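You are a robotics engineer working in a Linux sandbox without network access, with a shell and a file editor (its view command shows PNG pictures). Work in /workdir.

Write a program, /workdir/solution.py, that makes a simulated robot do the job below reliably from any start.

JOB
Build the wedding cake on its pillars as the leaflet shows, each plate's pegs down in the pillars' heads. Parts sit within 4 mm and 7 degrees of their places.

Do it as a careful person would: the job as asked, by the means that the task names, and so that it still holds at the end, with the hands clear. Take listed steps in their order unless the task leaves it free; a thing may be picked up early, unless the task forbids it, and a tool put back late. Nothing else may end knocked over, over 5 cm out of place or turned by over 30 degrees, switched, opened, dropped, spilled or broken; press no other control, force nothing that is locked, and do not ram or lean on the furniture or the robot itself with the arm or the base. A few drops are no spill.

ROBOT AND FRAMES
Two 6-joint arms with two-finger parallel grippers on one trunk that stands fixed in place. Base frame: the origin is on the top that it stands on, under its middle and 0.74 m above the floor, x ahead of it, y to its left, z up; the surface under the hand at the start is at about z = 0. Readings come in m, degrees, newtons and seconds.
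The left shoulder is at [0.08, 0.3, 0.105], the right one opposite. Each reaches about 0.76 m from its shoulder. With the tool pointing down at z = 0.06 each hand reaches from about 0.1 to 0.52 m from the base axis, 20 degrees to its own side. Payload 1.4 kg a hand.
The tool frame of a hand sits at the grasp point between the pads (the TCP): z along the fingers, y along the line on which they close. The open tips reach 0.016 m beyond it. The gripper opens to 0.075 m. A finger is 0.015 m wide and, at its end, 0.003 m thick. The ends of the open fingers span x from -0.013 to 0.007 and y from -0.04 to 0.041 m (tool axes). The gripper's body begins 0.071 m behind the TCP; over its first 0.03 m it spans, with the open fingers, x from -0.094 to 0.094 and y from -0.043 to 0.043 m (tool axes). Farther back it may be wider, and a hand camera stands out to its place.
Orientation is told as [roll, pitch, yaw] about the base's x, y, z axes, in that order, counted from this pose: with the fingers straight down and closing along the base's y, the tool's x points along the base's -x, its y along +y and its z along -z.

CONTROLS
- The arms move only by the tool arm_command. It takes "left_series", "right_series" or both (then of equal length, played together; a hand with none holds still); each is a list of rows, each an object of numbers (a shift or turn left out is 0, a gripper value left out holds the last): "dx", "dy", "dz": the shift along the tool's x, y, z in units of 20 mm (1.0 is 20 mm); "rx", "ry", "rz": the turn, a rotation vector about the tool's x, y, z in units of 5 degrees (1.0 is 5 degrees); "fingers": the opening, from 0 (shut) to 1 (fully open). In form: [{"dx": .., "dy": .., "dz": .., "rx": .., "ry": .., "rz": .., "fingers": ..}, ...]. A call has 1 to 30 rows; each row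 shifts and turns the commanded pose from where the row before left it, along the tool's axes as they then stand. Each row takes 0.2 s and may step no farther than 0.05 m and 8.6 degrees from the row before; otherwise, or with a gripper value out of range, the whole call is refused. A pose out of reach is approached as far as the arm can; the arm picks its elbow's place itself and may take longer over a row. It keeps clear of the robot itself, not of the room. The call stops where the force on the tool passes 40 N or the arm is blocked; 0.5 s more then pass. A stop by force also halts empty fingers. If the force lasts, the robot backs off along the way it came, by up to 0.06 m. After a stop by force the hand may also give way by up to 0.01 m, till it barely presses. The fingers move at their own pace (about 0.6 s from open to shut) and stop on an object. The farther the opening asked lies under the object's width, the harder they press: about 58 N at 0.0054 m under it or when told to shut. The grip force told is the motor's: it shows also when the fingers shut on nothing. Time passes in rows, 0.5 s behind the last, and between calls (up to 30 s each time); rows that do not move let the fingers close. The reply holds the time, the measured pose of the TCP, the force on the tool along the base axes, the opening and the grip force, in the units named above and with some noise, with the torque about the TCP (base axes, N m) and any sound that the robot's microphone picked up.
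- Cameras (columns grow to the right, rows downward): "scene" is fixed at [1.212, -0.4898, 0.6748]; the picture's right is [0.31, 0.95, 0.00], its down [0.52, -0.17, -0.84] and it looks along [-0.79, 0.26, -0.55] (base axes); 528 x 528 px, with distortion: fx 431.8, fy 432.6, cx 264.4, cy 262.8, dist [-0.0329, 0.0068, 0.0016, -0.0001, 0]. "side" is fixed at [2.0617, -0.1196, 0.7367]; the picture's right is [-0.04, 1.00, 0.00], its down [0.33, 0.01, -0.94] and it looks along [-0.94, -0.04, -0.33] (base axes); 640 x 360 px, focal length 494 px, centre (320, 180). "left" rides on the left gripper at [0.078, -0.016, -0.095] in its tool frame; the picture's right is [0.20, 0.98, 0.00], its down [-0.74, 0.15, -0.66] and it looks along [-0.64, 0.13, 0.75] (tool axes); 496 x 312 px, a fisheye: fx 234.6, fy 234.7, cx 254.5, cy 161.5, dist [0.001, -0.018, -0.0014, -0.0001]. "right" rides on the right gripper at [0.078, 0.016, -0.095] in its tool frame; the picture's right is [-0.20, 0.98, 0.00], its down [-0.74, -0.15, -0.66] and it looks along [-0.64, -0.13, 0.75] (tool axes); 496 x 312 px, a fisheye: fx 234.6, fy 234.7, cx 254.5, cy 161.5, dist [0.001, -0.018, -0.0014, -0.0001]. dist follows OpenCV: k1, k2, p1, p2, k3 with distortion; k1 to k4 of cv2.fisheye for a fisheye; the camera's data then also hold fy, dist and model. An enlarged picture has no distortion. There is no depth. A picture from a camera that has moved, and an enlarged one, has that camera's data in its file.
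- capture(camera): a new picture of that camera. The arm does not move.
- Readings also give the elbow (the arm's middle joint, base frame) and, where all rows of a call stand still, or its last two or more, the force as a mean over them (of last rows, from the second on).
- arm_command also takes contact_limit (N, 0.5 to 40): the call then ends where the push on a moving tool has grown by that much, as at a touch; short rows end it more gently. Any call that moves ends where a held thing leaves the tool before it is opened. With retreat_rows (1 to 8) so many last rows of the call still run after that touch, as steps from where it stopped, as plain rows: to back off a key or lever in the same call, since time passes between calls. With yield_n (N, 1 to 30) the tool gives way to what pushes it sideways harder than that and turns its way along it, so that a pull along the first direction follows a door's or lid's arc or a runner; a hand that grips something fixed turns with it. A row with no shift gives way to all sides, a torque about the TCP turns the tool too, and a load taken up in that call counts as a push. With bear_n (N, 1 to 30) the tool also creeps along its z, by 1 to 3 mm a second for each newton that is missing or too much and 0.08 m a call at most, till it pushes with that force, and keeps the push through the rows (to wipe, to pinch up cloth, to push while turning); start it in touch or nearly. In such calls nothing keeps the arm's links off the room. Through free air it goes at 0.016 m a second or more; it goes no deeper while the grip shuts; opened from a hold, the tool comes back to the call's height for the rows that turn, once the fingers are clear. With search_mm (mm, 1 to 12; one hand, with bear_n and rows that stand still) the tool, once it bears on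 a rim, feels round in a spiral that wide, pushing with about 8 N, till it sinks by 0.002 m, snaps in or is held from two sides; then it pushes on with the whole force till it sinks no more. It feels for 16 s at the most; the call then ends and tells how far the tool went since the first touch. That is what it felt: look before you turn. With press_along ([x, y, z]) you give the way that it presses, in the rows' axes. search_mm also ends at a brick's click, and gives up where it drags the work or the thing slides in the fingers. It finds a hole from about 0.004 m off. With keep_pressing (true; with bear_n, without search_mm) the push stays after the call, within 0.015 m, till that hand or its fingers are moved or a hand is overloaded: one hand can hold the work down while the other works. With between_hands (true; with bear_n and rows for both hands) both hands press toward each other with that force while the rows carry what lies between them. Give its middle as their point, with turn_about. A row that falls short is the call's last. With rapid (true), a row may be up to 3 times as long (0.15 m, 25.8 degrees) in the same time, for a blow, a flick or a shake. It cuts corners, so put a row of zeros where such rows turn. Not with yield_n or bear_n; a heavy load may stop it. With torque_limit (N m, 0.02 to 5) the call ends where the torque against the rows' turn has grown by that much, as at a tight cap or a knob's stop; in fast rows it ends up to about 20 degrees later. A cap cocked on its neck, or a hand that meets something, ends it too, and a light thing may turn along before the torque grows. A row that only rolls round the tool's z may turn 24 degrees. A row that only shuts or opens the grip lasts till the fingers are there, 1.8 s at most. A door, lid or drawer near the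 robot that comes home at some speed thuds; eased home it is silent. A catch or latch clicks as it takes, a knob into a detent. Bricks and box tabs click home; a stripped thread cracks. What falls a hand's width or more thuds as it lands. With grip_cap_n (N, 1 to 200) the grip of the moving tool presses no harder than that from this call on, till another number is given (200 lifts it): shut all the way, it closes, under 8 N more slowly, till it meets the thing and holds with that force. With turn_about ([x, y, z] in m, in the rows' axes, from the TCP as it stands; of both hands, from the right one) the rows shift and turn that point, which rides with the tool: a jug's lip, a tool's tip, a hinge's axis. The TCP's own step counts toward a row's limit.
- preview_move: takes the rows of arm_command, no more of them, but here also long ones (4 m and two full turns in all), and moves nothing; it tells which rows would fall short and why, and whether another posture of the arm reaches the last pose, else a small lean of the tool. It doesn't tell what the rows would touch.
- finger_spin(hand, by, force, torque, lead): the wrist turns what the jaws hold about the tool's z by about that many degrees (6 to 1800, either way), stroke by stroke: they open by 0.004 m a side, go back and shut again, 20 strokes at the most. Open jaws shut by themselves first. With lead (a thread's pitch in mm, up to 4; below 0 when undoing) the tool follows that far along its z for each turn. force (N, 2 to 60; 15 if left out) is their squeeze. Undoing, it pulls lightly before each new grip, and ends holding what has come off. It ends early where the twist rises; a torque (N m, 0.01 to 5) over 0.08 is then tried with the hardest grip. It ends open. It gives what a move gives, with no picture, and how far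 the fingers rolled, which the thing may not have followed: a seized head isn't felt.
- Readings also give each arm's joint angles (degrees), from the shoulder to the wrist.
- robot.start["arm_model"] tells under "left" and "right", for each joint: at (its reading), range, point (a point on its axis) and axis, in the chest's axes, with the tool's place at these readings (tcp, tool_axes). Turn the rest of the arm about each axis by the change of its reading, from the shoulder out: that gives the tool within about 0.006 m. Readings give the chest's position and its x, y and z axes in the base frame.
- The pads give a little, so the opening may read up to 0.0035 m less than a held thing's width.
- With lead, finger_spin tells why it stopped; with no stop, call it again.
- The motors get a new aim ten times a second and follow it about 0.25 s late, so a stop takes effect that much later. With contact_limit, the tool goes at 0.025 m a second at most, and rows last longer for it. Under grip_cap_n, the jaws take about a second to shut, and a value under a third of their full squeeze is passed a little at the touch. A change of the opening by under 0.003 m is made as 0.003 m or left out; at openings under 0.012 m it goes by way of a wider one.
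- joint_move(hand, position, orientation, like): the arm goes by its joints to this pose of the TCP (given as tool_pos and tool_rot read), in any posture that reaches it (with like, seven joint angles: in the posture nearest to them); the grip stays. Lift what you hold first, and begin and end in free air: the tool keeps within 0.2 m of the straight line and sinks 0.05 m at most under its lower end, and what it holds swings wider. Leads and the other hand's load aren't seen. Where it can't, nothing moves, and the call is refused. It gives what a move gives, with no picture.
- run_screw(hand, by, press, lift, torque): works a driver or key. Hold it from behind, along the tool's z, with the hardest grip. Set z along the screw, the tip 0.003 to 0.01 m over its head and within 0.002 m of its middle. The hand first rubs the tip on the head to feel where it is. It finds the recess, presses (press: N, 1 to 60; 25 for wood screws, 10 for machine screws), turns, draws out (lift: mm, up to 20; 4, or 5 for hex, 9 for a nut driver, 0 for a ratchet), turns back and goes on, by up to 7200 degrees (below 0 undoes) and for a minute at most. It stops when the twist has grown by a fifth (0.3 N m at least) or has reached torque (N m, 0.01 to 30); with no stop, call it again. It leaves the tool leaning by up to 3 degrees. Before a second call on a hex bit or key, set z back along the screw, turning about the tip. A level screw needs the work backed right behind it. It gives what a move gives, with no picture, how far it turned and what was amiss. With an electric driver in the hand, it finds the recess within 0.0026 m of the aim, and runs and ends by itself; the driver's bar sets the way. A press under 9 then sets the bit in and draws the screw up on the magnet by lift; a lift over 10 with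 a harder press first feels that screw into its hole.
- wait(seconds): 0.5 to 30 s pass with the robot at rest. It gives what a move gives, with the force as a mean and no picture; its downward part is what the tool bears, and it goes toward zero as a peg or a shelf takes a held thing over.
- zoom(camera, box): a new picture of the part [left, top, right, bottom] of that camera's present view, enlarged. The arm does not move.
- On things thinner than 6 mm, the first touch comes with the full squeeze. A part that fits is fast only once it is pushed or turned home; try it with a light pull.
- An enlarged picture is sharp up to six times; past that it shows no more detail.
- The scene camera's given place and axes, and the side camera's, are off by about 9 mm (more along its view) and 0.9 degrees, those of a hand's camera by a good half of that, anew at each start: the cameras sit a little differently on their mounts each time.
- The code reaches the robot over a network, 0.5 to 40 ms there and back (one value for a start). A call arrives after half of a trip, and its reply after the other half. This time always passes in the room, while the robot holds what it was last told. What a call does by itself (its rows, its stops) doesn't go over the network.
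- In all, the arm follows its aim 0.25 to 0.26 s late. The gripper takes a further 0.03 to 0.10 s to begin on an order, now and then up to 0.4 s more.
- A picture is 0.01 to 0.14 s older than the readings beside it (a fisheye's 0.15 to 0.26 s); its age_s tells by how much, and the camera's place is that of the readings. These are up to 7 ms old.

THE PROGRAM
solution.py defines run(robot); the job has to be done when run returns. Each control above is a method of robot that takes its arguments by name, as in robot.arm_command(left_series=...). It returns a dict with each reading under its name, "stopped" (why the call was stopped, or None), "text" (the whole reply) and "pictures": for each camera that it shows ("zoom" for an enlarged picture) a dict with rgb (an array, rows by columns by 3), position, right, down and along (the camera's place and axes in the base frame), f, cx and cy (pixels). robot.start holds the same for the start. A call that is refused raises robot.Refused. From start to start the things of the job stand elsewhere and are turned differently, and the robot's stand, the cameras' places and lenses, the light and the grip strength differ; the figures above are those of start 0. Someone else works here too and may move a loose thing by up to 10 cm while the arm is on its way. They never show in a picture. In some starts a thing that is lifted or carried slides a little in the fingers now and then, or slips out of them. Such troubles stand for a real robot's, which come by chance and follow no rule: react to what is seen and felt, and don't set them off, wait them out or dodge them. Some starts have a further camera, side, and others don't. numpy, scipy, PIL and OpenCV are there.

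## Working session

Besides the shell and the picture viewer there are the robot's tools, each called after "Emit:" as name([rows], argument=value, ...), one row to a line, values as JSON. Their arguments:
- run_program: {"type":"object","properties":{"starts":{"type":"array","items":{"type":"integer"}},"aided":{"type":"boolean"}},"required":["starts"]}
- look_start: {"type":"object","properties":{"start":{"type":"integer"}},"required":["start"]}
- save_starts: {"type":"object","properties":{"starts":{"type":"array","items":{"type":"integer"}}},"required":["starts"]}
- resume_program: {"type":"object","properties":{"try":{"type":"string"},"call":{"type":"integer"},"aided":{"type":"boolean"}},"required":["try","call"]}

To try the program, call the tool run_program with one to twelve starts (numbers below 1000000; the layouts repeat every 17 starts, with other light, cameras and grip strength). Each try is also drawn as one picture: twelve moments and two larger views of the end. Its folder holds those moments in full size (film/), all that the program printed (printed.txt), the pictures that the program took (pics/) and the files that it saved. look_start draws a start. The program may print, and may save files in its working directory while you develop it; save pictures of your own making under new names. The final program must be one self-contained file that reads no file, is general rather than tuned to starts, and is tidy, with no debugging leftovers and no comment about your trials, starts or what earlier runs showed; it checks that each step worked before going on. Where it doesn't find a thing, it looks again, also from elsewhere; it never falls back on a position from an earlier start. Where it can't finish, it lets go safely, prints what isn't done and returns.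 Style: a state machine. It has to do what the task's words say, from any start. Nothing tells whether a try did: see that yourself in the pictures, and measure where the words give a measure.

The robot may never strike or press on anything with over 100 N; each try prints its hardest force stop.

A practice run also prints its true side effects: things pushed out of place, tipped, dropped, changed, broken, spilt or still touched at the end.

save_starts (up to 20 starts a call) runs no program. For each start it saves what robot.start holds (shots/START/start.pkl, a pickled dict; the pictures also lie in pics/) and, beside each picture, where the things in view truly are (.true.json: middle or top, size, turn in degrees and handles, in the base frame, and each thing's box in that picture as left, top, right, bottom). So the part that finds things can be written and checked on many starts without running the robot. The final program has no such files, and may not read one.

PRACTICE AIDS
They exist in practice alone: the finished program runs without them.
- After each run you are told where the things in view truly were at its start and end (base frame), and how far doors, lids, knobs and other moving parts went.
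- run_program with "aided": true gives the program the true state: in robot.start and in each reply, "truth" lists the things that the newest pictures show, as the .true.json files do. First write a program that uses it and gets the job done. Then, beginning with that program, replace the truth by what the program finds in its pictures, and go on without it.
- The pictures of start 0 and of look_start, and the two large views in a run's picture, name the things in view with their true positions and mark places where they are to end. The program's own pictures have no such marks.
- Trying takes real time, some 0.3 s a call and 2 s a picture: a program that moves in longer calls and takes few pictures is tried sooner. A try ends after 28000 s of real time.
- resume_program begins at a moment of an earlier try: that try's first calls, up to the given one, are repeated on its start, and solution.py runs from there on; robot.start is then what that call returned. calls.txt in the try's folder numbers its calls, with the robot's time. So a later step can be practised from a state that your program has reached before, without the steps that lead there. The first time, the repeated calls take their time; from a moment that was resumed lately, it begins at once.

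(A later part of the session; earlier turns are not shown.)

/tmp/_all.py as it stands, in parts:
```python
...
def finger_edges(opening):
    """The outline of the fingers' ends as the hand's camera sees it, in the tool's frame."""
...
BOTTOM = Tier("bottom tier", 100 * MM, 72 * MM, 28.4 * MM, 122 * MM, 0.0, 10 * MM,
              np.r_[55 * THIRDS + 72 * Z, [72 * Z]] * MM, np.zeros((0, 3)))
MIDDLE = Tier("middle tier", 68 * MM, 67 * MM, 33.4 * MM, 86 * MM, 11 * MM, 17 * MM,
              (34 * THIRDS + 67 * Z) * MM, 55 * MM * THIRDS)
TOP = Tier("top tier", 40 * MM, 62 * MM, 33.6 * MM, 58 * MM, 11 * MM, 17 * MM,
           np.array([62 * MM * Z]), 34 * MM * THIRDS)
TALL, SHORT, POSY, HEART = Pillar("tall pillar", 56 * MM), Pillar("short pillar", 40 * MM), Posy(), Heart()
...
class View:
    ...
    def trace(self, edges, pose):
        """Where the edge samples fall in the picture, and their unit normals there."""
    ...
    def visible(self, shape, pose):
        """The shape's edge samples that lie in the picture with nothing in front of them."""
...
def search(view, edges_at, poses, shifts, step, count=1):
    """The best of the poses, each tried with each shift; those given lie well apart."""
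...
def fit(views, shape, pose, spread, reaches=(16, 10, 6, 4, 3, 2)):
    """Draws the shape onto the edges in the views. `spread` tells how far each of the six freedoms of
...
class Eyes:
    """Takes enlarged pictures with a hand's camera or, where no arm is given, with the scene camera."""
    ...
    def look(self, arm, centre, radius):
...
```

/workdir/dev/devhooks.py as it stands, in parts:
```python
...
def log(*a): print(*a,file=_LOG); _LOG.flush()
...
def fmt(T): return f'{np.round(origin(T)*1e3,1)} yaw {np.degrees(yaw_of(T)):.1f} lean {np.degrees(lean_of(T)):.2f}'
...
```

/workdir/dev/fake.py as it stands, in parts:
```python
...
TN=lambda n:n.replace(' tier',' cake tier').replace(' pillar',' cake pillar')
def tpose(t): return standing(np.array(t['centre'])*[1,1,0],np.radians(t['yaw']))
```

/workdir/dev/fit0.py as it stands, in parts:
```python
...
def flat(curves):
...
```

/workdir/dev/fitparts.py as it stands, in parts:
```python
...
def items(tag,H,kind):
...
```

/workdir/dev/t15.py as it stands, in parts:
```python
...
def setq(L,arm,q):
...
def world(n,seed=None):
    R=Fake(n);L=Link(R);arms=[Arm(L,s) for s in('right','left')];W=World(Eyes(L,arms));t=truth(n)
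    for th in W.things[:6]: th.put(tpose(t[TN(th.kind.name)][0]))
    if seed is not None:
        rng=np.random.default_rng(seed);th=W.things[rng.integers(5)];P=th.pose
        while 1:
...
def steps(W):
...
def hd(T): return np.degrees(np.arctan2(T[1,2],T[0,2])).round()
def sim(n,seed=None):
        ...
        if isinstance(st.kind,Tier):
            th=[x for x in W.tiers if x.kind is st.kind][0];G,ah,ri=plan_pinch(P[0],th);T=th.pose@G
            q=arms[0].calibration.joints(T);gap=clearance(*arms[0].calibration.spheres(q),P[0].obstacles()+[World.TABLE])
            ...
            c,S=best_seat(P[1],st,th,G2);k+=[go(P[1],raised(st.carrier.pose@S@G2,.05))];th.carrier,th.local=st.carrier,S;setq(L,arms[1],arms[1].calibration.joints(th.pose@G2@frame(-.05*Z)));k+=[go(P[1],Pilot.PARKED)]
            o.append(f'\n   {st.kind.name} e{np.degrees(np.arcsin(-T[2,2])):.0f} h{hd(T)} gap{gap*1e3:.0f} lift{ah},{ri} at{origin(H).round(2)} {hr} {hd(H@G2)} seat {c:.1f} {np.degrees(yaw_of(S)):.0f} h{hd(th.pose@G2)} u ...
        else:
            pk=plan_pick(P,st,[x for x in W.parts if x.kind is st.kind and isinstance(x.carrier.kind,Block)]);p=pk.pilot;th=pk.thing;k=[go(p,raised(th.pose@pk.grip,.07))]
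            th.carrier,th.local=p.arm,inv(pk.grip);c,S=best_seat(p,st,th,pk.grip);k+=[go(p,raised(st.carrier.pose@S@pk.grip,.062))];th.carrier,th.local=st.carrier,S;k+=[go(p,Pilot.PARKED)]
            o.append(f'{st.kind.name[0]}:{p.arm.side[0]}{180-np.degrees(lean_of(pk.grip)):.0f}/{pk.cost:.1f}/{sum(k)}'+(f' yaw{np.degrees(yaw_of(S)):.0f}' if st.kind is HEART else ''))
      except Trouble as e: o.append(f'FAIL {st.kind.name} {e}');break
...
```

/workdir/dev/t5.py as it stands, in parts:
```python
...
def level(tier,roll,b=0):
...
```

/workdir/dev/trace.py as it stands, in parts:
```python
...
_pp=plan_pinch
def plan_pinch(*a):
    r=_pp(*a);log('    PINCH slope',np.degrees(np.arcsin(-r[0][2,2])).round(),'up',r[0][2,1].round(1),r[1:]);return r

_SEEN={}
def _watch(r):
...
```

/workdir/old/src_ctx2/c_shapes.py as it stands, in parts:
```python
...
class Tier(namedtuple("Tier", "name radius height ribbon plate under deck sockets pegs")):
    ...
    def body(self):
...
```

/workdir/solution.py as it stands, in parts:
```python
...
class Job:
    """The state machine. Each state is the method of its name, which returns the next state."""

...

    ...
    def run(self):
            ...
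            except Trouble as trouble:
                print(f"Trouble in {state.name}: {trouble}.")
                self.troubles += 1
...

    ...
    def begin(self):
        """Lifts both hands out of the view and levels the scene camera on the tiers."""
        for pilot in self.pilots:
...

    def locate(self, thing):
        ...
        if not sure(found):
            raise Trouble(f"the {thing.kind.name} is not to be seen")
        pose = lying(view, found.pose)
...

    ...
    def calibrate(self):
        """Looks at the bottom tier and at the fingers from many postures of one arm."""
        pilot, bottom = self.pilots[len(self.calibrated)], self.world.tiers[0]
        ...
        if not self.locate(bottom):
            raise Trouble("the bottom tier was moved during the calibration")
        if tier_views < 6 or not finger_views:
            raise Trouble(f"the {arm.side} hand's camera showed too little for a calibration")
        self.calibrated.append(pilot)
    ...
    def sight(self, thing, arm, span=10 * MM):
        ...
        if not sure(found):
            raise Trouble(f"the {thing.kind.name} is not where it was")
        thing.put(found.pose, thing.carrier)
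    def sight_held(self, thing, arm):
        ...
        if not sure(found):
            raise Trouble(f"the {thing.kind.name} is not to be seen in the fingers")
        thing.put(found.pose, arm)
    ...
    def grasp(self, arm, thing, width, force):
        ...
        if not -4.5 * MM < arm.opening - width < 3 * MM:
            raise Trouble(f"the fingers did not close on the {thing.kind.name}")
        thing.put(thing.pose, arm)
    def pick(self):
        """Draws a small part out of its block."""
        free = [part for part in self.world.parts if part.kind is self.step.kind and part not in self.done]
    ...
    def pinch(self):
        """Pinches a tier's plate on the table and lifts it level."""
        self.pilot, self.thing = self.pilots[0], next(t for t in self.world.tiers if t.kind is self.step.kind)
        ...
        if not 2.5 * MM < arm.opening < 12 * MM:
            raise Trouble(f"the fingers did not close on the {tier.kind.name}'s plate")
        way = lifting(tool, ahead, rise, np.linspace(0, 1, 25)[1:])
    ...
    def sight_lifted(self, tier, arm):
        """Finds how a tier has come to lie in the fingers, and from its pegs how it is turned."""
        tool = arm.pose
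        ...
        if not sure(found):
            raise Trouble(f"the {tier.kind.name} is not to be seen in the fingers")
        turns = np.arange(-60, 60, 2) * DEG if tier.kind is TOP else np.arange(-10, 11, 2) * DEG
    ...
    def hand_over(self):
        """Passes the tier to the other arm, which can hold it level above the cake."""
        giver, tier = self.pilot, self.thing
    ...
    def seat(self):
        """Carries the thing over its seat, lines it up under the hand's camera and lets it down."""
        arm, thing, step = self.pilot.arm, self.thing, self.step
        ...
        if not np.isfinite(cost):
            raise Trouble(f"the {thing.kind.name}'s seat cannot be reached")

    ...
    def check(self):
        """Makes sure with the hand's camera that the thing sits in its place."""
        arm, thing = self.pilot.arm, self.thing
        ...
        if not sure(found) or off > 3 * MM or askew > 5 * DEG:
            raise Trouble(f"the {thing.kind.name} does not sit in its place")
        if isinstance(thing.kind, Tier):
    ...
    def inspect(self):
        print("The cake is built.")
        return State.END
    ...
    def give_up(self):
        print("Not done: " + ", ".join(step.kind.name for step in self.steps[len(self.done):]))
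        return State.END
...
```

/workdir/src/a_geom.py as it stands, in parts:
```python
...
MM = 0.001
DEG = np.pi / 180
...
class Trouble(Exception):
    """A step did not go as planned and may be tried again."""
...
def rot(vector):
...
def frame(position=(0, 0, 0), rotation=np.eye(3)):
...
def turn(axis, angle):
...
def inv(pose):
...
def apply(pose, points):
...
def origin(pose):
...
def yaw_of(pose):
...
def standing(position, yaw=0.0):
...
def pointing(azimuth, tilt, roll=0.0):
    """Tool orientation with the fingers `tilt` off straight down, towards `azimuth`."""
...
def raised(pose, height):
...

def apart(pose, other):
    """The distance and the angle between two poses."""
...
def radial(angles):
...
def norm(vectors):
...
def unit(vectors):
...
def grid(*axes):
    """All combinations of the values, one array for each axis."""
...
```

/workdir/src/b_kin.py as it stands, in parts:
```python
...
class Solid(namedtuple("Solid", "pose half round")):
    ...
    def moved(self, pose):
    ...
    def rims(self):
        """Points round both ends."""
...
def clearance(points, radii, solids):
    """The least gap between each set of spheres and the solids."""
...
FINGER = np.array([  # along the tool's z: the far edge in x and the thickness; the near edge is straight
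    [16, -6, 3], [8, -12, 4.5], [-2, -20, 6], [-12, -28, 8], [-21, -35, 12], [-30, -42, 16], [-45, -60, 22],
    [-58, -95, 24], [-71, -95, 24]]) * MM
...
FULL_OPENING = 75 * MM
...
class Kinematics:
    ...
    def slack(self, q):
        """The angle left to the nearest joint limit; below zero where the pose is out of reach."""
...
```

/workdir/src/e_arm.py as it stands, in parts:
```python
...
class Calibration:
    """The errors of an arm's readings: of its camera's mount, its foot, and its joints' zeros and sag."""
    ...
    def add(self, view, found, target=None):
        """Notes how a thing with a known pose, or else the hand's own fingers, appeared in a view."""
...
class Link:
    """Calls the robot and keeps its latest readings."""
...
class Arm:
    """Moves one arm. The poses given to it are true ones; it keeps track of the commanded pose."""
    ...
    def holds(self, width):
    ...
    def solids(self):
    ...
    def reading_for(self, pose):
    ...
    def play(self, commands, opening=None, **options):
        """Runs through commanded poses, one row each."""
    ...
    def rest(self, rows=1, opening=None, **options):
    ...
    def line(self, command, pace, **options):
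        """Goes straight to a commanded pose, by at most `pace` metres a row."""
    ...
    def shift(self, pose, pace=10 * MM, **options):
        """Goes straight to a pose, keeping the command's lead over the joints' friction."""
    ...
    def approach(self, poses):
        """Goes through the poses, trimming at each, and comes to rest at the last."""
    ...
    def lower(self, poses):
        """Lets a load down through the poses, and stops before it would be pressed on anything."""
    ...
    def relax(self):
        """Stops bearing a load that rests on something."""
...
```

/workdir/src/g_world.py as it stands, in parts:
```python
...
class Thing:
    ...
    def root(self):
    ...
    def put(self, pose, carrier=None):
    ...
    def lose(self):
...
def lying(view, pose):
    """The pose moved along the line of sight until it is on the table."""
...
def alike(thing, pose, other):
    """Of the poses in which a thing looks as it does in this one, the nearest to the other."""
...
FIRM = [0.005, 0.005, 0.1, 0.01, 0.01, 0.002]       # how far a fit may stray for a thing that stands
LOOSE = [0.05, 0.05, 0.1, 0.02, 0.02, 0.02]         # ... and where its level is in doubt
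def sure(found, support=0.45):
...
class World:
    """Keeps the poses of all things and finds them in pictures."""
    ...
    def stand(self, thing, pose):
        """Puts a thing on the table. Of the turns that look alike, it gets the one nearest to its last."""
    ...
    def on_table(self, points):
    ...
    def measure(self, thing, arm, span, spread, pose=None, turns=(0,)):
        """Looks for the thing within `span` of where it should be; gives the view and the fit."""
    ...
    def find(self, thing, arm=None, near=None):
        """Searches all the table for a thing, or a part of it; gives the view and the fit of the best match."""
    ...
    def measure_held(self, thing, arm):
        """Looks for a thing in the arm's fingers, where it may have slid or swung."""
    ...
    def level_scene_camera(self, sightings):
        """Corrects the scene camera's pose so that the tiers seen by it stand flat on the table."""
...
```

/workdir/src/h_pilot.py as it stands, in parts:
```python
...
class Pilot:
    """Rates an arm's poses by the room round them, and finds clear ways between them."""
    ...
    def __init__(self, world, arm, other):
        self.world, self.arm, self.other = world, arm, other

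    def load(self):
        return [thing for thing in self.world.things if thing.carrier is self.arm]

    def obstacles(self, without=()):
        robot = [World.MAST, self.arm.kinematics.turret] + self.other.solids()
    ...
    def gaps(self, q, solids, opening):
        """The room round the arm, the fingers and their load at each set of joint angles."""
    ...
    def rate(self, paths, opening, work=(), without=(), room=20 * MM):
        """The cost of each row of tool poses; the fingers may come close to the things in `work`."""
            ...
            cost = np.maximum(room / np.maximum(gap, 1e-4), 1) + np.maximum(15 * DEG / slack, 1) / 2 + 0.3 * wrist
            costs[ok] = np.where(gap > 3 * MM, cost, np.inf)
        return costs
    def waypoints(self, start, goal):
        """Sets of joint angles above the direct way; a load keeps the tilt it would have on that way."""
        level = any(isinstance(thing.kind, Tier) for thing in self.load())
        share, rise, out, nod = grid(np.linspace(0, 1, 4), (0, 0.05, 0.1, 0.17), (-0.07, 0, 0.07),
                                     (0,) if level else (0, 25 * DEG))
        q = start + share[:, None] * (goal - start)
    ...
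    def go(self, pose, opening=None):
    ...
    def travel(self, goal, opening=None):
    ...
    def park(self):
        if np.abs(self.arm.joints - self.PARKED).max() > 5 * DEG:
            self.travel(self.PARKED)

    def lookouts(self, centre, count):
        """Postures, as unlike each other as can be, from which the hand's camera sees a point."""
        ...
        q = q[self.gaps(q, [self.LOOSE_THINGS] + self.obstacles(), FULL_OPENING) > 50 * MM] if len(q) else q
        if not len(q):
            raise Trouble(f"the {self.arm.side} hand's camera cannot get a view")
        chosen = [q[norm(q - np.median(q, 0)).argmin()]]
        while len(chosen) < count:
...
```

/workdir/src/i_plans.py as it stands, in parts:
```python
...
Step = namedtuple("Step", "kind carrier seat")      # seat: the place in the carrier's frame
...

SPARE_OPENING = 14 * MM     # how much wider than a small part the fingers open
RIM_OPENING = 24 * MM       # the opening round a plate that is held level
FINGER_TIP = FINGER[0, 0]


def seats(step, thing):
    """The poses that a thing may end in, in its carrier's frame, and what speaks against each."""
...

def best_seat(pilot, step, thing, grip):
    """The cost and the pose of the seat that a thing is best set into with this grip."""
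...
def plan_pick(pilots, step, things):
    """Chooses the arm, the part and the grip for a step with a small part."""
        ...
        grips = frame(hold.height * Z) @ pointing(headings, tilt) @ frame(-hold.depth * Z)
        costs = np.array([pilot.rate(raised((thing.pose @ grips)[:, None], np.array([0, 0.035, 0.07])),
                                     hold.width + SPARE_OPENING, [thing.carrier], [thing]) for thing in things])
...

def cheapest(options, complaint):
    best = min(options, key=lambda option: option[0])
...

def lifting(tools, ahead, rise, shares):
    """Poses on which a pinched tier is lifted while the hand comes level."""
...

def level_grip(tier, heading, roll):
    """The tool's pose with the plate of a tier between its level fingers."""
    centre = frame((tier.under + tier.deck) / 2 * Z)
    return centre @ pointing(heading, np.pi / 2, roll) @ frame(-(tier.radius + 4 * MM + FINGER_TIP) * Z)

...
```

```bash
cd /workdir && python3 - <<'EOF'
def sub(f,a,b,c=1):
    s=open(f).read(); assert s.count(a)>=1,(f,a); open(f,'w').write(s.replace(a,b) if c==0 else s.replace(a,b,c))
sub('src/a_geom.py','''def apart(pose''','''def heading_of(tool):
    return unit(tool[..., :3, 2] * [1, 1, 0])


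def backed(tool, by):
    """The tool's pose drawn back level along the fingers' heading."""
    return frame(-np.asarray(by)[..., None] * heading_of(tool)) @ tool


def apart(pose''')
sub('src/h_pilot.py','''        self.world, self.arm, self.other = world, arm, other
''','''        self.world, self.arm, self.other = world, arm, other
        self.whim, self.chance = 0.0, np.random.default_rng(0)      # noise on the costs varies a second try
''')
sub('src/h_pilot.py','''            costs[ok] = np.where(gap > 3 * MM, cost, np.inf)''','''            costs[ok] = np.where(gap > 3 * MM, cost + self.whim * self.chance.random(len(cost)), np.inf)''')
sub('src/h_pilot.py','''        level = any(isinstance(thing.kind, Tier) for thing in self.load())
        share''','''        share''')
sub('src/h_pilot.py','(0,) if level else','(0,) if self.has_tier() else')
sub('src/h_pilot.py','''    def obstacles(self''','''    def has_tier(self):
        return any(isinstance(thing.kind, Tier) for thing in self.load())

    def obstacles(self''')
sub('src/h_pilot.py','''        if np.abs(self.arm.joints - self.PARKED).max() > 5 * DEG:
            self.travel(self.PARKED)
''','''        if np.abs(self.arm.joints - self.PARKED).max() > 5 * DEG and not self.has_tier():
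            self.travel(self.PARKED)

    def withdraw(self, back):
        """Takes a hand that is close to something back, if it is empty, and up into free air."""
        arm = self.arm
        if not self.load():
            arm.rest(3, opening=arm.wide)
        if self.gaps(arm.joints, [World.TABLE] + self.obstacles(), arm.opening) < 20 * MM:
            behind = backed(arm.pose, 0 if self.load() else back)
            for pose in raised(behind, np.array([0, 0.02, 0.04, 0.06])):
                if arm.slack(pose) > 0:
                    arm.shift(pose)
''')
a=open('src/i_plans.py').read()
i=a.index('def seats(');j=a.index('def best_seat')
a=a[:i]+'''def seats(step):
    """The poses that a thing may end in, in its carrier's frame, and what speaks against each."""
    turns = np.arange(0, 360, 120 if isinstance(step.kind, Tier) else 10)
    period = round(step.kind.symmetry / DEG) if step.kind.symmetry else 10
    penalties = 3.0 * (turns > 0) if isinstance(step.kind, Tier) else 3.0 * (turns % period > 0) + 3 * (turns % min(period, 60) > 0)
    return frame(step.seat) @ turn(Z, turns * DEG), penalties


'''+a[j:]
a=a.replace('seats(step, thing)','seats(step)')
i=a.index('        costs = np.array([pilot.rate(raised((thing.pose @ grips)');j=a.index('def cheapest')
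a=a[:i]+'''        seating = [best_seat(pilot, step, things[0], grip)[0] for grip in (grips if step.kind.symmetry else grips[:1])]
        for thing in things:
            costs = pilot.rate(raised((thing.pose @ grips)[:, None], np.array([0, 0.035, 0.07])),
                               hold.width + SPARE_OPENING, [thing.carrier], [thing]) + seating
            picks.append(Pick(costs.min() + 0.5 * abs(tilt - 35 * DEG), pilot, thing, grips[costs.argmin()]))
    return cheapest(picks, f"no grip on the {step.kind.name} can be reached")


'''+a[j:]
i=a.index('def lifting(');j=a.index('def level_grip')
a=a[:i]+'''def lifting(tool, ahead, rise, shares):
    """Poses on which a pinched tier is lifted while the hand comes level."""
    heading, slope = heading_of(tool), np.arcsin(-tool[2, 2])
    way = [frame(origin(tool) + share * rise * Z + share ** 2 * ahead * heading,
                 rot(np.cross(heading, Z) * slope * share) @ tool[:3, :3]) for share in shares]
    return np.stack(way, -3)


def plan_pinch(pilot, thing, slopes):
    """Chooses how to pinch a tier on the table, as flat as there is room for, and how to lift it."""
    options, plans = [], [Pinch(np.inf, None, 0, 0)]
    for slope, roll, skew in itertools.product(slopes, (-90 * DEG, 90 * DEG), np.radians([-25, 0, 25])):
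        tools = standing(origin(thing.pose), np.arange(-120, 121, 4) * DEG) @ pinch_grip(thing.kind, slope, roll, skew)
        before = backed(tools, 22 * MM)
        costs = pilot.rate(np.stack([tools, before, raised(before, 0.04), raised(before, 0.09)], 1),
                           pinch_opening(slope), [thing], room=12 * MM)
        costs += 8 * (slope - 25 * DEG) + 0.5 * abs(skew)
        options += [(costs[i], tools[i]) for i in costs.argsort()[:2] if np.isfinite(costs[i])]
    for cost, tool in sorted(options, key=lambda option: option[0])[:12]:
        ahead, rise = grid((0, 0.04, 0.08, 0.12), (0.13, 0.17, 0.21, 0.25))
        paths = lifting(tool, ahead[:, None], rise[:, None], np.linspace(0.2, 1, 5))
        costs = pilot.rate(paths, 6 * MM, without=[thing], room=12 * MM) + 8 * ahead + 6 * rise
        plans.append(Pinch(cost + costs.min(), tool, ahead[costs.argmin()], rise[costs.argmin()]))
    return min(plans, key=lambda plan: plan.cost)


def plan_nudge(pilot, thing):
    """Chooses a push with both fingertips that brings a tier to where it can be pinched flat."""
    start, plate, world = thing.pose, thing.kind.body[1], pilot.world
    others = [World.MAST, pilot.arm.kinematics.turret] + world.solids([thing])
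    tips = frame([-np.sqrt(thing.kind.plate ** 2 - (PUSH_OPENING / 2) ** 2), 0, 8 * MM])
    grips = tips @ pointing(0, np.radians([20, 30, 40, 50])) @ frame(-FINGER_TIP * Z)
    room = min(clearance(plate.moved(start).rims(), 0, others) - 2 * MM, 15 * MM)
    plans = [Nudge(np.inf, None, 0)]
    for distance, heading in itertools.product((0.04, 0.08, 0.12, 0.16), np.arange(-120, 121, 15) * DEG):
        way = frame(np.linspace(0.25, 1, 4)[:, None] * distance * radial(heading)) @ start
        if (min(plan.cost for plan in plans) < 4 + 25 * distance
                or clearance(apply(way, plate.rims()), 0, others).min() < room
                or not world.on_table(apply(way[-1], thing.kind.pegs * 1.2))):
            continue
        tools = standing(origin(start), heading) @ grips
        before = backed(tools, 25 * MM)
        costs = pilot.rate(np.stack([raised(before, 0.09), before, tools, backed(tools, -distance)], 1), PUSH_OPENING,
                           without=[thing], room=12 * MM)
        if np.isfinite(costs.min()):
            thing.put(way[-1])
            pinching = plan_pinch(pilot, thing, FLAT_SLOPES[:2]).cost
            thing.put(start)
            plans.append(Nudge(costs.min() + pinching + 10 * distance, tools[costs.argmin()], distance))
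    return min(plans, key=lambda plan: plan.cost)


'''+a[j:]
a=a.replace('''    centre = frame((tier.under + tier.deck) / 2 * Z)
    return centre @ pointing(heading, np.pi / 2, roll) @ frame(-(tier.radius + 4 * MM + FINGER_TIP) * Z)''','''    return frame(tier.hold.height * Z) @ pointing(heading, np.pi / 2, roll) @ frame(-tier.hold.depth * Z)''')
a=a.replace('''
SPARE_OPENING''','''Pinch = namedtuple("Pinch", "cost tool ahead rise")
Nudge = namedtuple("Nudge", "cost tool distance")

SPARE_OPENING''',1)
a=a.replace('''FINGER_TIP = FINGER[0, 0]
''','''PUSH_OPENING = 56 * MM
FINGER_TIP = FINGER[0, 0]
FLAT_SLOPES, STEEP_SLOPES = np.radians([25, 30, 35]), np.radians([40, 45])
''',1)
open('src/i_plans.py','w').write(a)
EOF
cat > /workdir/src/j_job.py <<'EOF'


# ---------------------------------------------------------------- the job

State = enum.Enum("State", "BEGIN SURVEY CALIBRATE CHOOSE PICK NUDGE PINCH HAND_OVER SEAT CHECK INSPECT "
                           "RECOVER GIVE_UP END")


class Job:
    """The state machine. Each state is the method of its name, which returns the next state."""

    PATIENCE = 7        # troubles in one step before the job is given up

    def __init__(self, robot):
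        link = Link(robot)
        self.arms = [Arm(link, "right"), Arm(link, "left")]
        self.eyes = Eyes(link, self.arms)
        self.world = World(self.eyes)
        self.pilots = [Pilot(self.world, *self.arms), Pilot(self.world, *self.arms[::-1])]
        bottom, middle, top = self.world.tiers
        self.steps = [Step(POSY, bottom, BOTTOM.sockets[3]),
                      *[Step(TALL, bottom, socket) for socket in BOTTOM.sockets[:3]],
                      Step(MIDDLE, bottom, (BOTTOM.height + TALL.height - MIDDLE.depth) * Z),
                      *[Step(SHORT, middle, socket) for socket in MIDDLE.sockets],
                      Step(TOP, middle, (MIDDLE.height + SHORT.height - TOP.depth) * Z),
                      Step(HEART, top, TOP.sockets[0])]
        self.done = []                      # the thing that each finished step has set
        self.calibrated = []
        self.pilot = self.thing = None      # who works on what
        self.missed = None                  # a thing that a hand's camera did not find in its place
        self.troubles = self.nudges = 0

    @property
    def step(self):
        return self.steps[len(self.done)]

    def run(self):
        state = State.BEGIN
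        while state is not State.END:
            for pilot in self.pilots:
                pilot.whim = 0.3 * max(self.troubles - 1, 0)
            try:
                state = getattr(self, state.name.lower())()
            except Trouble as trouble:
                print(f"Trouble in {state.name}: {trouble}.")
                self.troubles += 1
                state = State.RECOVER if self.troubles <= self.PATIENCE else State.GIVE_UP

    # ---- finding everything

    def begin(self):
        """Lifts both hands out of the view and levels the scene camera on the tiers."""
        for pilot in self.pilots:
            if origin(pilot.arm.pose)[2] < 0.16:
                pilot.arm.shift(raised(pilot.arm.pose, 60 * MM) @ turn(Y, -10 * DEG), 20 * MM)
            pilot.park()
        sightings = {tier: self.world.find(tier)[1] for tier in self.world.tiers}
        sightings = {tier: found for tier, found in sightings.items() if sure(found, 0.6)}
        if sightings:
            poses = self.world.level_scene_camera(list(sightings.values()))
            self.locate(self.world.leaflet)
            for tier, pose in zip(sightings, poses):
                self.world.stand(tier, pose)
        return State.SURVEY

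    def searches(self, thing):
        """Ever wider searches for a thing on the table, at last with the hands' cameras."""
        places = np.array(World.AREA, float)
        if thing.local is not None:
            yield self.world.measure(thing, None, 6 * MM, FIRM)
            places = [origin(thing.pose)]
        yield self.world.find(thing)
        for place, pilot in itertools.product(places, self.pilots):
            for q in [] if pilot.has_tier() else pilot.lookouts(place + 50 * MM * Z, 2):
                pilot.travel(q)
                pilot.arm.rest()
                yield self.world.find(thing, pilot.arm, place + thing.kind.middle)
            pilot.park()

    def locate(self, thing):
        for view, found in self.searches(thing):
            if sure(found, 0.52):
                self.world.stand(thing, lying(view, found.pose))
                return
        raise Trouble(f"the {thing.kind.name} is not to be seen")

    def survey(self):
        """Parks the hands and finds anew whatever is not in its place."""
        for pilot in self.pilots:
            pilot.park()
        doubtful = self.world.doubtful()
        for thing in self.world.standing:
            if thing in doubtful or thing is self.missed:
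                self.locate(thing)
        self.missed = None
        return State.CALIBRATE if len(self.calibrated) < len(self.pilots) else State.CHOOSE

    def calibrate(self):
        """Looks at the bottom tier and at the fingers from many postures of one arm."""
        pilot, bottom = self.pilots[len(self.calibrated)], self.world.tiers[0]
        arm, tier_views, finger_views = pilot.arm, 0, 0
        arm.calibration, before = Calibration(arm.kinematics), bottom.pose
        for q in pilot.lookouts(bottom.middle + 25 * MM * Z, 8):
            pilot.travel(q, FULL_OPENING)
            arm.rest()
            view, found = self.world.measure(bottom, arm, (30 if tier_views else 70) * MM, [0.1] * 3 + [0.02] * 3)
            if sure(found, 0.6):
                arm.calibration.add(view, found, bottom.pose)
                tier_views += 1
            if finger_views < 3:
                view = self.eyes.look(arm, origin(arm.pose), 55 * MM)
                view.solids = []
                found = fit([view], finger_edges(arm.opening), arm.pose, [0.01] * 3 + [0.004] * 3, (24, 16, 10, 6, 3, 2))
                if sure(found, 0.6):
                    arm.calibration.add(view, found)
                    finger_views += 1
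        pilot.park()
        self.locate(bottom)
        off, askew = apart(before, bottom.pose)
        if off > 2 * MM or askew > 1.5 * DEG:
            raise Trouble("the bottom tier was moved during the calibration")
        if tier_views < 6 or not finger_views:
            raise Trouble(f"the {arm.side} hand's camera showed too little for a calibration")
        self.calibrated.append(pilot)
        return State.SURVEY

    def choose(self):
        if len(self.done) == len(self.steps):
            return State.INSPECT
        if self.pilots[0].has_tier():
            return State.HAND_OVER
        if any(pilot.load() for pilot in self.pilots):
            return State.SEAT
        return State.PINCH if isinstance(self.step.kind, Tier) else State.PICK

    def watch(self):
        """Makes sure that nothing was moved while the hand was on its way."""
        for thing in self.world.doubtful():
            view, found = self.world.find(thing)
            if sure(found, 0.6) and apart(lying(view, found.pose), thing.pose)[0] > 10 * MM:
                raise Trouble(f"the {thing.kind.name} has been moved")

    def sight(self, thing, arm, span=10 * MM):
        """Takes over a thing's pose as the hand's camera sees it."""
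        arm.rest()
        found = self.world.measure(thing, arm, span, [0.01, 0.01, 0.1, 0.01, 0.01, 0.005])[1]
        if not sure(found):
            self.missed = thing.root if thing.root.carrier is None else None
            raise Trouble(f"the {thing.kind.name} is not where it was")
        thing.put(found.pose, thing.carrier)

    def sight_held(self, thing, arm):
        found = self.world.measure_held(thing, arm)[1]
        if not arm.holds(thing.kind.hold.width) or not sure(found):
            raise Trouble(f"the {thing.kind.name} is not to be seen in the fingers")
        thing.put(found.pose, arm)

    # ---- taking a thing up

    @staticmethod
    def grasp(arm, thing):
        arm.rest(6, opening=0, grip_cap_n=thing.kind.hold.force)
        if not arm.holds(thing.kind.hold.width):
            raise Trouble(f"the fingers did not close on the {thing.kind.name}")
        thing.put(thing.pose, arm)

    def pick(self):
        """Draws a small part out of its block."""
        free = [part for part in self.world.parts if part.kind is self.step.kind and part not in self.done]
        _, self.pilot, self.thing, grip = plan_pick(self.pilots, self.step, free)
        arm, part = self.pilot.arm, self.thing
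        self.pilot.go(raised(part.pose @ grip, 70 * MM), part.kind.hold.width + SPARE_OPENING)
        self.watch()
        for height, span in ((70 * MM, 20 * MM), (38 * MM, 8 * MM)):
            arm.approach([raised(part.pose @ grip, height)])
            self.sight(part.carrier, arm, span)
        tool = part.pose @ grip
        arm.approach(raised(tool, np.array([30, 12, 0]) * MM))
        self.grasp(arm, part)
        arm.shift(raised(tool, 30 * MM), 6 * MM)
        arm.shift(raised(tool, 70 * MM))
        arm.rest()
        self.sight_held(part, arm)
        return State.SEAT

    def come_down(self, tier, tool, back, opening):
        """Brings the fingers down to the table before a tier; gives the tool's pose, corrected by sight."""
        arm, offset = self.pilot.arm, frame(-origin(tier.pose)) @ tool
        self.pilot.go(raised(backed(tool, back), 90 * MM), opening)
        self.watch()
        for height, span in ((90 * MM, 20 * MM), (30 * MM, 10 * MM)):
            arm.approach([raised(backed(tool, back), height)])
            self.sight(tier, arm, span)
            tool = frame(origin(tier.pose)) @ offset
        arm.approach(raised(backed(tool, back), np.array([6 * MM, 0])))
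        return tool

    def nudge(self):
        """Pushes a tier by its plate to where the hand has room to pinch it."""
        arm, tier = self.pilot.arm, self.thing
        plan = plan_nudge(self.pilot, tier)
        self.nudges += 1
        if np.isfinite(plan.cost):
            end = backed(self.come_down(tier, plan.tool, 25 * MM, PUSH_OPENING), -plan.distance)
            arm.shift(end, 5 * MM)
            tier.put(frame(plan.distance * heading_of(end)) @ tier.pose)
            self.missed = tier
            arm.shift(backed(end, 25 * MM))
            arm.shift(raised(backed(end, 25 * MM), 90 * MM))
        return State.SURVEY

    def pinch(self):
        """Pinches a tier's plate on the table and lifts it level."""
        self.pilot, self.thing = self.pilots[0], next(t for t in self.world.tiers if t.kind is self.step.kind)
        arm, tier = self.pilot.arm, self.thing
        plan = plan_pinch(self.pilot, tier, FLAT_SLOPES)
        if not np.isfinite(plan.cost):
            if self.nudges < 3:
                return State.NUDGE
            plan = cheapest([plan_pinch(self.pilot, tier, STEEP_SLOPES)], f"the {tier.kind.name} cannot be reached")
        tool = self.come_down(tier, plan.tool, 22 * MM, pinch_opening(np.arcsin(-plan.tool[2, 2])))
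        arm.approach([backed(tool, 8 * MM), tool])
        self.clamp(arm, tier, tool, plan)
        self.sight_lifted(tier, arm)
        return State.HAND_OVER

    def clamp(self, arm, tier, tool, plan):
        arm.rest(3, opening=0, grip_cap_n=200)
        if not 2.5 * MM < arm.opening < 12 * MM:
            raise Trouble(f"the fingers did not close on the {tier.kind.name}'s plate")
        way = lifting(tool, plan.ahead, plan.rise, np.linspace(0, 1, 25)[1:])
        tier.carrier, tier.local = arm, inv(way[-1]) @ frame(origin(way[-1]) - origin(tool)) @ tier.pose
        arm.play([arm.reading_for(pose) for pose in way])

    def sight_lifted(self, tier, arm):
        """Finds how a tier has come to lie in the fingers, and from its pegs how it is turned."""
        arm.rest()
        tool, pose = arm.pose, tier.pose @ frame(tier.kind.hold.height * Z)
        between = frame(-tool[:3, 1] * ((origin(pose) - origin(tool)) @ tool[:3, 1])) @ tier.pose
        view, found = self.world.measure(tier, arm, 15 * MM, LOOSE, between, np.arange(-24, 25, 6) * DEG)
        if not sure(found):
            raise Trouble(f"the {tier.kind.name} is not to be seen in the fingers")
        turns = np.radians([0, 60] if tier.kind is TOP else [0])
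        pose = search(view, lambda at: view.visible(tier.kind.peg_edges, at), found.pose @ turn(Z, turns),
                      np.zeros((1, 3)), 0.7 * MM)[0]
        tier.put(alike(tier, fit([view], tier.kind.edges, pose, LOOSE).pose, self.world.leaflet.pose), arm)

    def hand_over(self):
        """Passes the tier to the other arm, which can hold it level above the cake."""
        giver, tier = self.pilot, self.thing
        taker = next(pilot for pilot in self.pilots if pilot is not giver)
        place, grip = plan_handover(giver, taker, self.step, tier)
        giver.go(place @ inv(tier.local))
        giver.arm.rest()
        self.sight_held(tier, giver.arm)
        sag = origin(giver.arm.command)[2] - origin(giver.arm.reading)[2]
        taker.go(tier.pose @ grip @ frame(-55 * MM * Z), RIM_OPENING)
        for back, span in ((55 * MM, 25 * MM), (24 * MM, 8 * MM)):
            taker.arm.approach([tier.pose @ grip @ frame(-back * Z)])
            self.sight(tier, taker.arm, span)
        taker.arm.approach(tier.pose @ grip @ frame(np.outer([-10 * MM, 0], Z)))
        self.grasp(taker.arm, tier)
        self.pilot = taker
        taker.arm.line(raised(taker.arm.command, sag), 5 * MM)
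        giver.arm.relax()
        giver.arm.rest(3, opening=RIM_OPENING + 8 * MM)
        giver.arm.shift(giver.arm.pose @ frame(-50 * MM * Z))
        giver.park()
        return State.SEAT

    # ---- setting a thing down

    def seat(self):
        """Carries the thing over its seat, lines it up under the hand's camera and lets it down."""
        arm, thing, step = self.pilot.arm, self.thing, self.step
        cost, seat = best_seat(self.pilot, step, thing, inv(thing.local))
        if not np.isfinite(cost):
            raise Trouble(f"the {thing.kind.name}'s seat cannot be reached")

        def tool(height):
            return step.carrier.pose @ raised(seat, height) @ inv(thing.local)

        depth = thing.kind.depth
        self.pilot.go(tool(depth + 40 * MM))
        for gap in np.array([25, 5, 5, 5, 5, 5]) * MM:
            arm.approach([tool(depth + gap)])
            self.sight(step.carrier, arm, gap + 2 * MM)
            self.sight_held(thing, arm)
            if not thing.kind.symmetry:
                seat = seat @ turn(Z, yaw_of(inv(step.carrier.pose @ seat) @ thing.pose))
            off, askew = apart(step.carrier.pose @ raised(seat, depth + 5 * MM), thing.pose)
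            if off < 1.5 * MM and askew < 1.5 * DEG:
                break
        else:
            raise Trouble(f"the {thing.kind.name} cannot be lined up over its seat")
        arm.lower([tool(height) for height in np.linspace(depth, 1 * MM, 2 + int(depth / (8 * MM)))])
        arm.relax()
        thing.put(step.carrier.pose @ seat, step.carrier)
        if isinstance(thing.kind, Tier):
            arm.rest(3, opening=RIM_OPENING)
            arm.shift(arm.pose @ frame(-50 * MM * Z))
        else:
            arm.rest(3, opening=thing.kind.hold.width + SPARE_OPENING)
            arm.shift(raised(arm.pose, 60 * MM))
        return State.CHECK

    def check(self):
        """Makes sure with the hand's camera that the thing sits in its place."""
        arm, thing = self.pilot.arm, self.thing
        self.sight(thing.carrier, arm)
        view, found = self.world.measure(thing, arm, 4 * MM, [0.03, 0.03, 0.05, 0.003, 0.003, 0.003])
        middle = origin(found.pose @ frame(thing.kind.middle))
        aside = norm(np.cross(middle - thing.middle, unit(middle - origin(view.pose))))
        if not sure(found) or aside > 3 * MM or apart(found.pose, thing.pose)[1] > 5 * DEG:
            raise Trouble(f"the {thing.kind.name} does not sit in its place")
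        if isinstance(thing.kind, Tier):
            thing.put(found.pose, thing.carrier)
        self.done.append(thing)
        self.troubles = self.nudges = 0
        return State.SURVEY

    def inspect(self):
        print("The cake is built.")
        return State.END

    # ---- troubles

    def recover(self):
        """Notes what has left the fingers and takes the hands into free air."""
        for pilot in self.pilots:
            for thing in pilot.load():
                if not pilot.arm.holds(thing.kind.hold.width):
                    thing.lose()
        at_plate = len(self.done) < len(self.steps) and isinstance(self.step.kind, Tier)
        for pilot in sorted(self.pilots, key=lambda pilot: len(pilot.load())):
            pilot.withdraw(25 * MM if at_plate else 0)
        if any(part.local is None for part in self.world.parts):
            return State.GIVE_UP
        return State.SURVEY

    def give_up(self):
        print("Not done: " + ", ".join(step.kind.name for step in self.steps[len(self.done):]))
        return State.END


def run(robot):
    Job(robot).run()
EOF
cd /workdir && python3 - <<'EOF'
def sub(f,a,b,c=1):
    s=open(f).read(); assert s.count(a)>=1,(f,a); open(f,'w').write(s.replace(a,b) if c==0 else s.replace(a,b,c))
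sub('src/h_pilot.py','''        if not len(q):
            raise Trouble(f"the {self.arm.side} hand's camera cannot get a view")
''','''        if not len(q):
            return []
''')
sub('dev/trace.py',"""    r=_pp(*a);log('    PINCH slope',np.degrees(np.arcsin(-r[0][2,2])).round(),'up',r[0][2,1].round(1),r[1:]);return r""","""    r=_pp(*a)
    if len(a[2])==3 or a[2][0]>.6: log('    PINCH',r.cost,*([] if r.tool is None else ['slope',np.degrees(np.arcsin(-r.tool[2,2])).round(),'up',r.tool[2,1].round(1),r[2:]]))
    return r""")
sub('dev/t15.py',"th.put(tpose(t[TN(th.kind.name)][0]))","W.stand(th,tpose(t[TN(th.kind.name)][0]))")
sub('dev/t15.py',"th=W.things[rng.integers(5)]","th=W.things[1+rng.integers(5)]")
sub('dev/t15.py',"G,ah,ri=plan_pinch(P[0],th);T=th.pose@G","""pl=plan_pinch(P[0],th,FLAT_SLOPES)
            if not np.isfinite(pl.cost):
                t1=time.time();nd=plan_nudge(P[0],th)
                if np.isfinite(nd.cost):
                    go(P[0],raised(backed(nd.tool,.025),.09),.056);th.put(frame(nd.distance*heading_of(nd.tool))@th.pose);setq(L,arms[0],Pilot.PARKED);pl=plan_pinch(P[0],th,FLAT_SLOPES);o.append(f'NUDGE {nd.cost:.1f} {nd.distance} h{hd(nd.tool)} {time.time()-t1:.0f}s')
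                else: o.append('NONUDGE');pl=cheapest([plan_pinch(P[0],th,STEEP_SLOPES)],'no pinch')
            _,T,ah,ri=pl;G=inv(th.pose)@T""")
sub('dev/t15.py',"e{np.degrees(np.arcsin(-T[2,2])):.0f} h{hd(T)} gap{gap*1e3:.0f} lift{ah},{ri} at{origin(H).round(2)} {hr} {hd(H@G2)} seat {c:.1f} {np.degrees(yaw_of(S)):.0f} h{hd(th.pose@G2)} up{G2[2,1]:.0f} {k} ","e{np.degrees(np.arcsin(-T[2,2])):.0f}/{pl.cost:.1f} gap{gap*1e3:.0f} seat {c:.1f} k{np.degrees(yaw_of(S)):.0f}")
sub('dev/t15.py',"f'\\n   {st.kind.name} e","f'| {st.kind.name[:3]} e")
sub('dev/t15.py',"/{pk.cost:.1f}/{sum(k)}'","/{pk.cost:.0f}'")
EOF
cd dev && (timeout 550 python3 t15.py 0 1 2 3 4 5 6 7 8 > /tmp/a.txt 2>&1 & timeout 550 python3 t15.py 9 10 11 12 13 14 15 16 > /tmp/b.txt 2>&1; wait; cat /tmp/a.txt /tmp/b.txt)
```

```text
0 24s r:l40/3 t:r30/3 t:r30/3 t:r30/3 | mid e35/6.4 gap11 seat 2.3 k0 s:r40/3 s:r40/3 s:r40/3 | top e35/6.7 gap20 seat 3.1 k0 h:r50/7 yaw-60
1 27s r:r30/3 t:r30/3 t:r30/3 t:l30/3 | mid e35/6.1 gap11 seat 2.4 k0 s:r40/3 s:r40/3 s:r40/3 | top e35/8.3 gap9 seat 5.0 k120 h:r50/4 yaw180
2 24s r:l40/3 t:r30/3 t:r30/3 t:l40/3 | mid e35/6.3 gap12 seat 2.1 k0 s:r40/3 s:r40/3 s:r40/3 | top e35/6.7 gap10 seat 5.0 k120 h:r50/7 yaw120
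3 37s r:r30/3 t:r30/3 t:r30/3 t:l30/3 | mid e35/6.3 gap11 seat 2.5 k0 s:r40/3 s:r40/3 s:r40/3 NUDGE 7.9 0.12 h0.0 12s | top e25/5.1 gap9 seat 5.0 k120 h:r50/4 yaw180
4 33s r:l40/3 t:r30/3 t:r30/3 t:r30/3 | mid e35/6.8 gap11 seat 2.1 k0 s:r40/3 s:r40/3 s:r40/3 NUDGE 7.5 0.08 h-15.0 11s | top e25/5.2 gap9 seat 5.0 k120 h:r50/7 yaw120
5 27s r:r30/3 t:r30/3 t:r30/3 t:l40/3 | mid e35/6.1 gap13 seat 2.1 k0 s:r40/3 s:r40/3 s:r40/3 NUDGE 7.5 0.08 h-15.0 6s | top e25/5.2 gap9 seat 5.0 k120 h:r50/7 yaw120
6 33s r:l40/3 t:r30/3 t:r30/3 t:r30/3 | mid e35/6.0 gap11 seat 2.3 k0 s:r40/3 s:r40/3 s:r40/3 NUDGE 7.8 0.12 h-15.0 10s | top e25/5.1 gap9 seat 5.0 k120 h:r50/4 yaw180
7 21s r:r30/3 t:r30/3 t:r30/3 t:l40/3 | mid e35/6.7 gap8 seat 2.0 k0 s:r40/3 s:r40/3 s:r40/3 | top e35/8.9 gap5 seat 2.2 k0 h:r50/7 yaw-120
8 21s r:l40/3 t:r30/3 t:r30/3 t:l40/3 | mid e30/5.7 gap17 seat 2.1 k0 s:r40/3 s:r40/3 s:r40/3 | top e35/6.6 gap14 seat 5.0 k120 h:r50/5 yaw180
9 28s r:l40/3 t:r30/3 t:r30/3 t:l30/3 | mid e35/6.3 gap12 seat 2.5 k0 s:r40/3 s:r40/3 s:r40/3 | top e25/5.3 gap9 seat 5.0 k120 h:r50/4 yaw180
10 37s r:r30/3 t:r30/3 t:r30/3 t:r30/3 | mid e35/6.1 gap11 seat 2.3 k0 s:r40/3 s:r40/3 s:r40/3 NUDGE 7.5 0.08 h-15.0 15s | top e25/5.2 gap9 seat 5.0 k120 h:r50/4 yaw180
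11 29s r:r30/3 t:r30/3 t:r30/3 t:r30/3 NONUDGE | mid e40/7.1 gap9 seat 5.6 k120 s:r40/3 s:r40/3 s:r40/3 | top e25/5.1 gap9 seat 2.0 k0 h:r50/4 yaw180
12 25s r:r30/3 t:r30/3 t:l40/3 t:r30/3 | mid e25/5.3 gap9 seat 2.1 k0 s:r40/3 s:r40/3 s:r40/3 | top e35/7.2 gap17 seat 5.0 k120 h:r50/4 yaw180
13 21s r:r30/3 t:r30/3 t:r30/3 t:l30/3 | mid e35/6.3 gap11 seat 2.4 k0 s:r40/3 s:r40/3 s:r40/3 | top e30/6.2 gap17 seat 4.0 k0 h:r50/7 yaw-60
14 26s r:l30/3 t:r30/3 t:r30/3 t:l30/3 | mid e35/6.1 gap12 seat 2.1 k0 s:r40/3 s:r40/3 s:r40/3 | top e25/5.4 gap9 seat 5.0 k120 h:r50/6 yaw180
15 33s r:r30/3 t:r30/3 t:r30/3 t:l40/3 | mid e35/6.1 gap14 seat 2.1 k0 s:r40/3 s:r40/3 s:r40/3 NUDGE 7.6 0.08 h-30.0 10s | top e25/5.3 gap9 seat 5.0 k120 h:r50/5 yaw180
16 22s r:l40/3 t:r30/3 t:r30/3 t:r30/3 | mid e35/6.2 gap11 seat 2.3 k0 s:r40/3 s:r40/3 s:r40/3 | top e35/6.4 gap14 seat 5.0 k120 h:r50/4 yaw180
```

```bash
cd /workdir/dev && cat > t23.py <<'EOF'
from t15 import *
for n in (0,1,2,5,8,13,16):
    L,arms,W,P=world(n);S=steps(W)
    for st in S[:-1]:
        th=[x for x in W.things if x.kind is st.kind and (x.carrier is None or isinstance(x.carrier.kind,Block))][0];th.carrier,th.local=st.carrier,frame(st.seat)
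    h=W.parts[-1];st=S[-1];print(n,fmt(h.pose),np.degrees(yaw_of(W.tiers[0].pose)).round())
    H=np.array([-30,-20,-10,0,10,20,30,150,160,170,180,190,200,210])*DEG
    for p in P:
      for tilt in (30,40,50,60,70):
        g=frame(.013*Z)@pointing(H,tilt*DEG)@frame(-.009*Z)
        c=p.rate(raised((h.pose@g)[:,None],np.array([0,.035,.07])),.036,[h.carrier],[h])
        s=np.min([p.rate(raised((st.carrier.pose@frame(st.seat)@turn(Z,a)@g)[:,None],np.array([0,.031,.062])),.036,[st.carrier],[h]) for a in (0,np.pi)],0)
        if np.isfinite(c+s).any() or n==0: print('  ',p.arm.side,tilt,(c+s).round(0) if n else (c.round(0),s.round(0)))
EOF
python3 t23.py | cut -c1-200
```

```text
0 [130.  -35.5  31. ] yaw 139.0 lean 0.00 133.0
   right 30 (array([ 2.,  2.,  2.,  2.,  2.,  2.,  3., inf, inf, inf, inf, inf, inf, inf]), array([inf, inf, inf, inf, inf, inf, inf, inf, inf, inf, inf, inf, inf, inf]))
   right 40 (array([ 2.,  2.,  2.,  2.,  2.,  3., inf, inf, inf, inf, inf, inf, inf, inf]), array([inf, inf, inf, inf, inf, inf, inf, inf, inf, inf, inf, inf, inf, inf]))
   right 50 (array([ 2.,  2.,  2.,  3.,  3., inf, inf, inf, inf, inf, inf, inf, inf, inf]), array([inf, inf, inf, inf, inf, inf, inf, inf, inf, inf, inf, inf, inf, inf]))
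   right 60 (array([ 5.,  5.,  5., inf, inf, inf, inf, inf, inf, inf, inf, inf, inf, inf]), array([inf, inf, inf, inf, inf, inf,  2., inf, inf, inf, inf, inf, inf,  2.]))
   right 70 (array([inf, inf, inf, inf, inf, inf, inf, inf, inf, inf, inf, inf, inf, inf]), array([inf, inf, inf, inf, inf,  2.,  2., inf, inf, inf, inf, inf,  2.,  2.]))
   left 30 (array([inf, inf, inf, inf, inf, inf, inf,  2.,  2., inf, inf, inf, inf, inf]), array([inf, inf, inf, inf, inf, inf, inf, inf, inf, inf, inf, inf, inf, inf]))
   left 40 (array([inf, inf, inf, inf, inf, inf, inf,  2., inf, inf, inf, inf, inf, inf]), array([inf, inf, inf, inf, inf, inf, inf, inf, inf, inf, inf, inf, inf, inf]))
   left 50 (array([inf, inf, inf, inf, inf, inf, inf,  2., inf, inf, inf, inf, inf, inf]), array([inf, inf, inf, inf, inf, inf, inf, inf, inf, inf, inf, inf, inf, inf]))
   left 60 (array([inf, inf, inf, inf, inf, inf, inf,  5., inf, inf, inf, inf, inf, inf]), array([inf, inf, inf, inf, inf, inf, inf, inf, inf, inf, inf, inf, inf, inf]))
   left 70 (array([inf, inf, inf, inf, inf, inf, inf, inf, inf, inf, inf, inf, inf, inf]), array([ 2.,  2.,  2.,  2.,  2.,  2., inf,  2.,  2.,  2.,  2.,  2.,  2., inf]))
1 [110.1  10.1  31. ] yaw 143.0 lean 0.00 130.0
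2 [ 83.7 -90.6  31. ] yaw 134.0 lean 0.00 138.0
5 [135.3 -30.5  31. ] yaw 109.0 lean 0.00 132.0
   right 60 [inf inf inf inf inf  9.  7. inf inf inf inf inf inf inf]
8 [  81.9 -112.6   31. ] yaw 153.0 lean 0.00 133.0
13 [159.6  38.   31. ] yaw 102.0 lean 0.00 134.0
   right 60 [inf inf inf inf inf inf  7. inf inf inf inf inf inf inf]
16 [ 93.3 -75.5  31. ] yaw 128.0 lean 0.00 137.0
```

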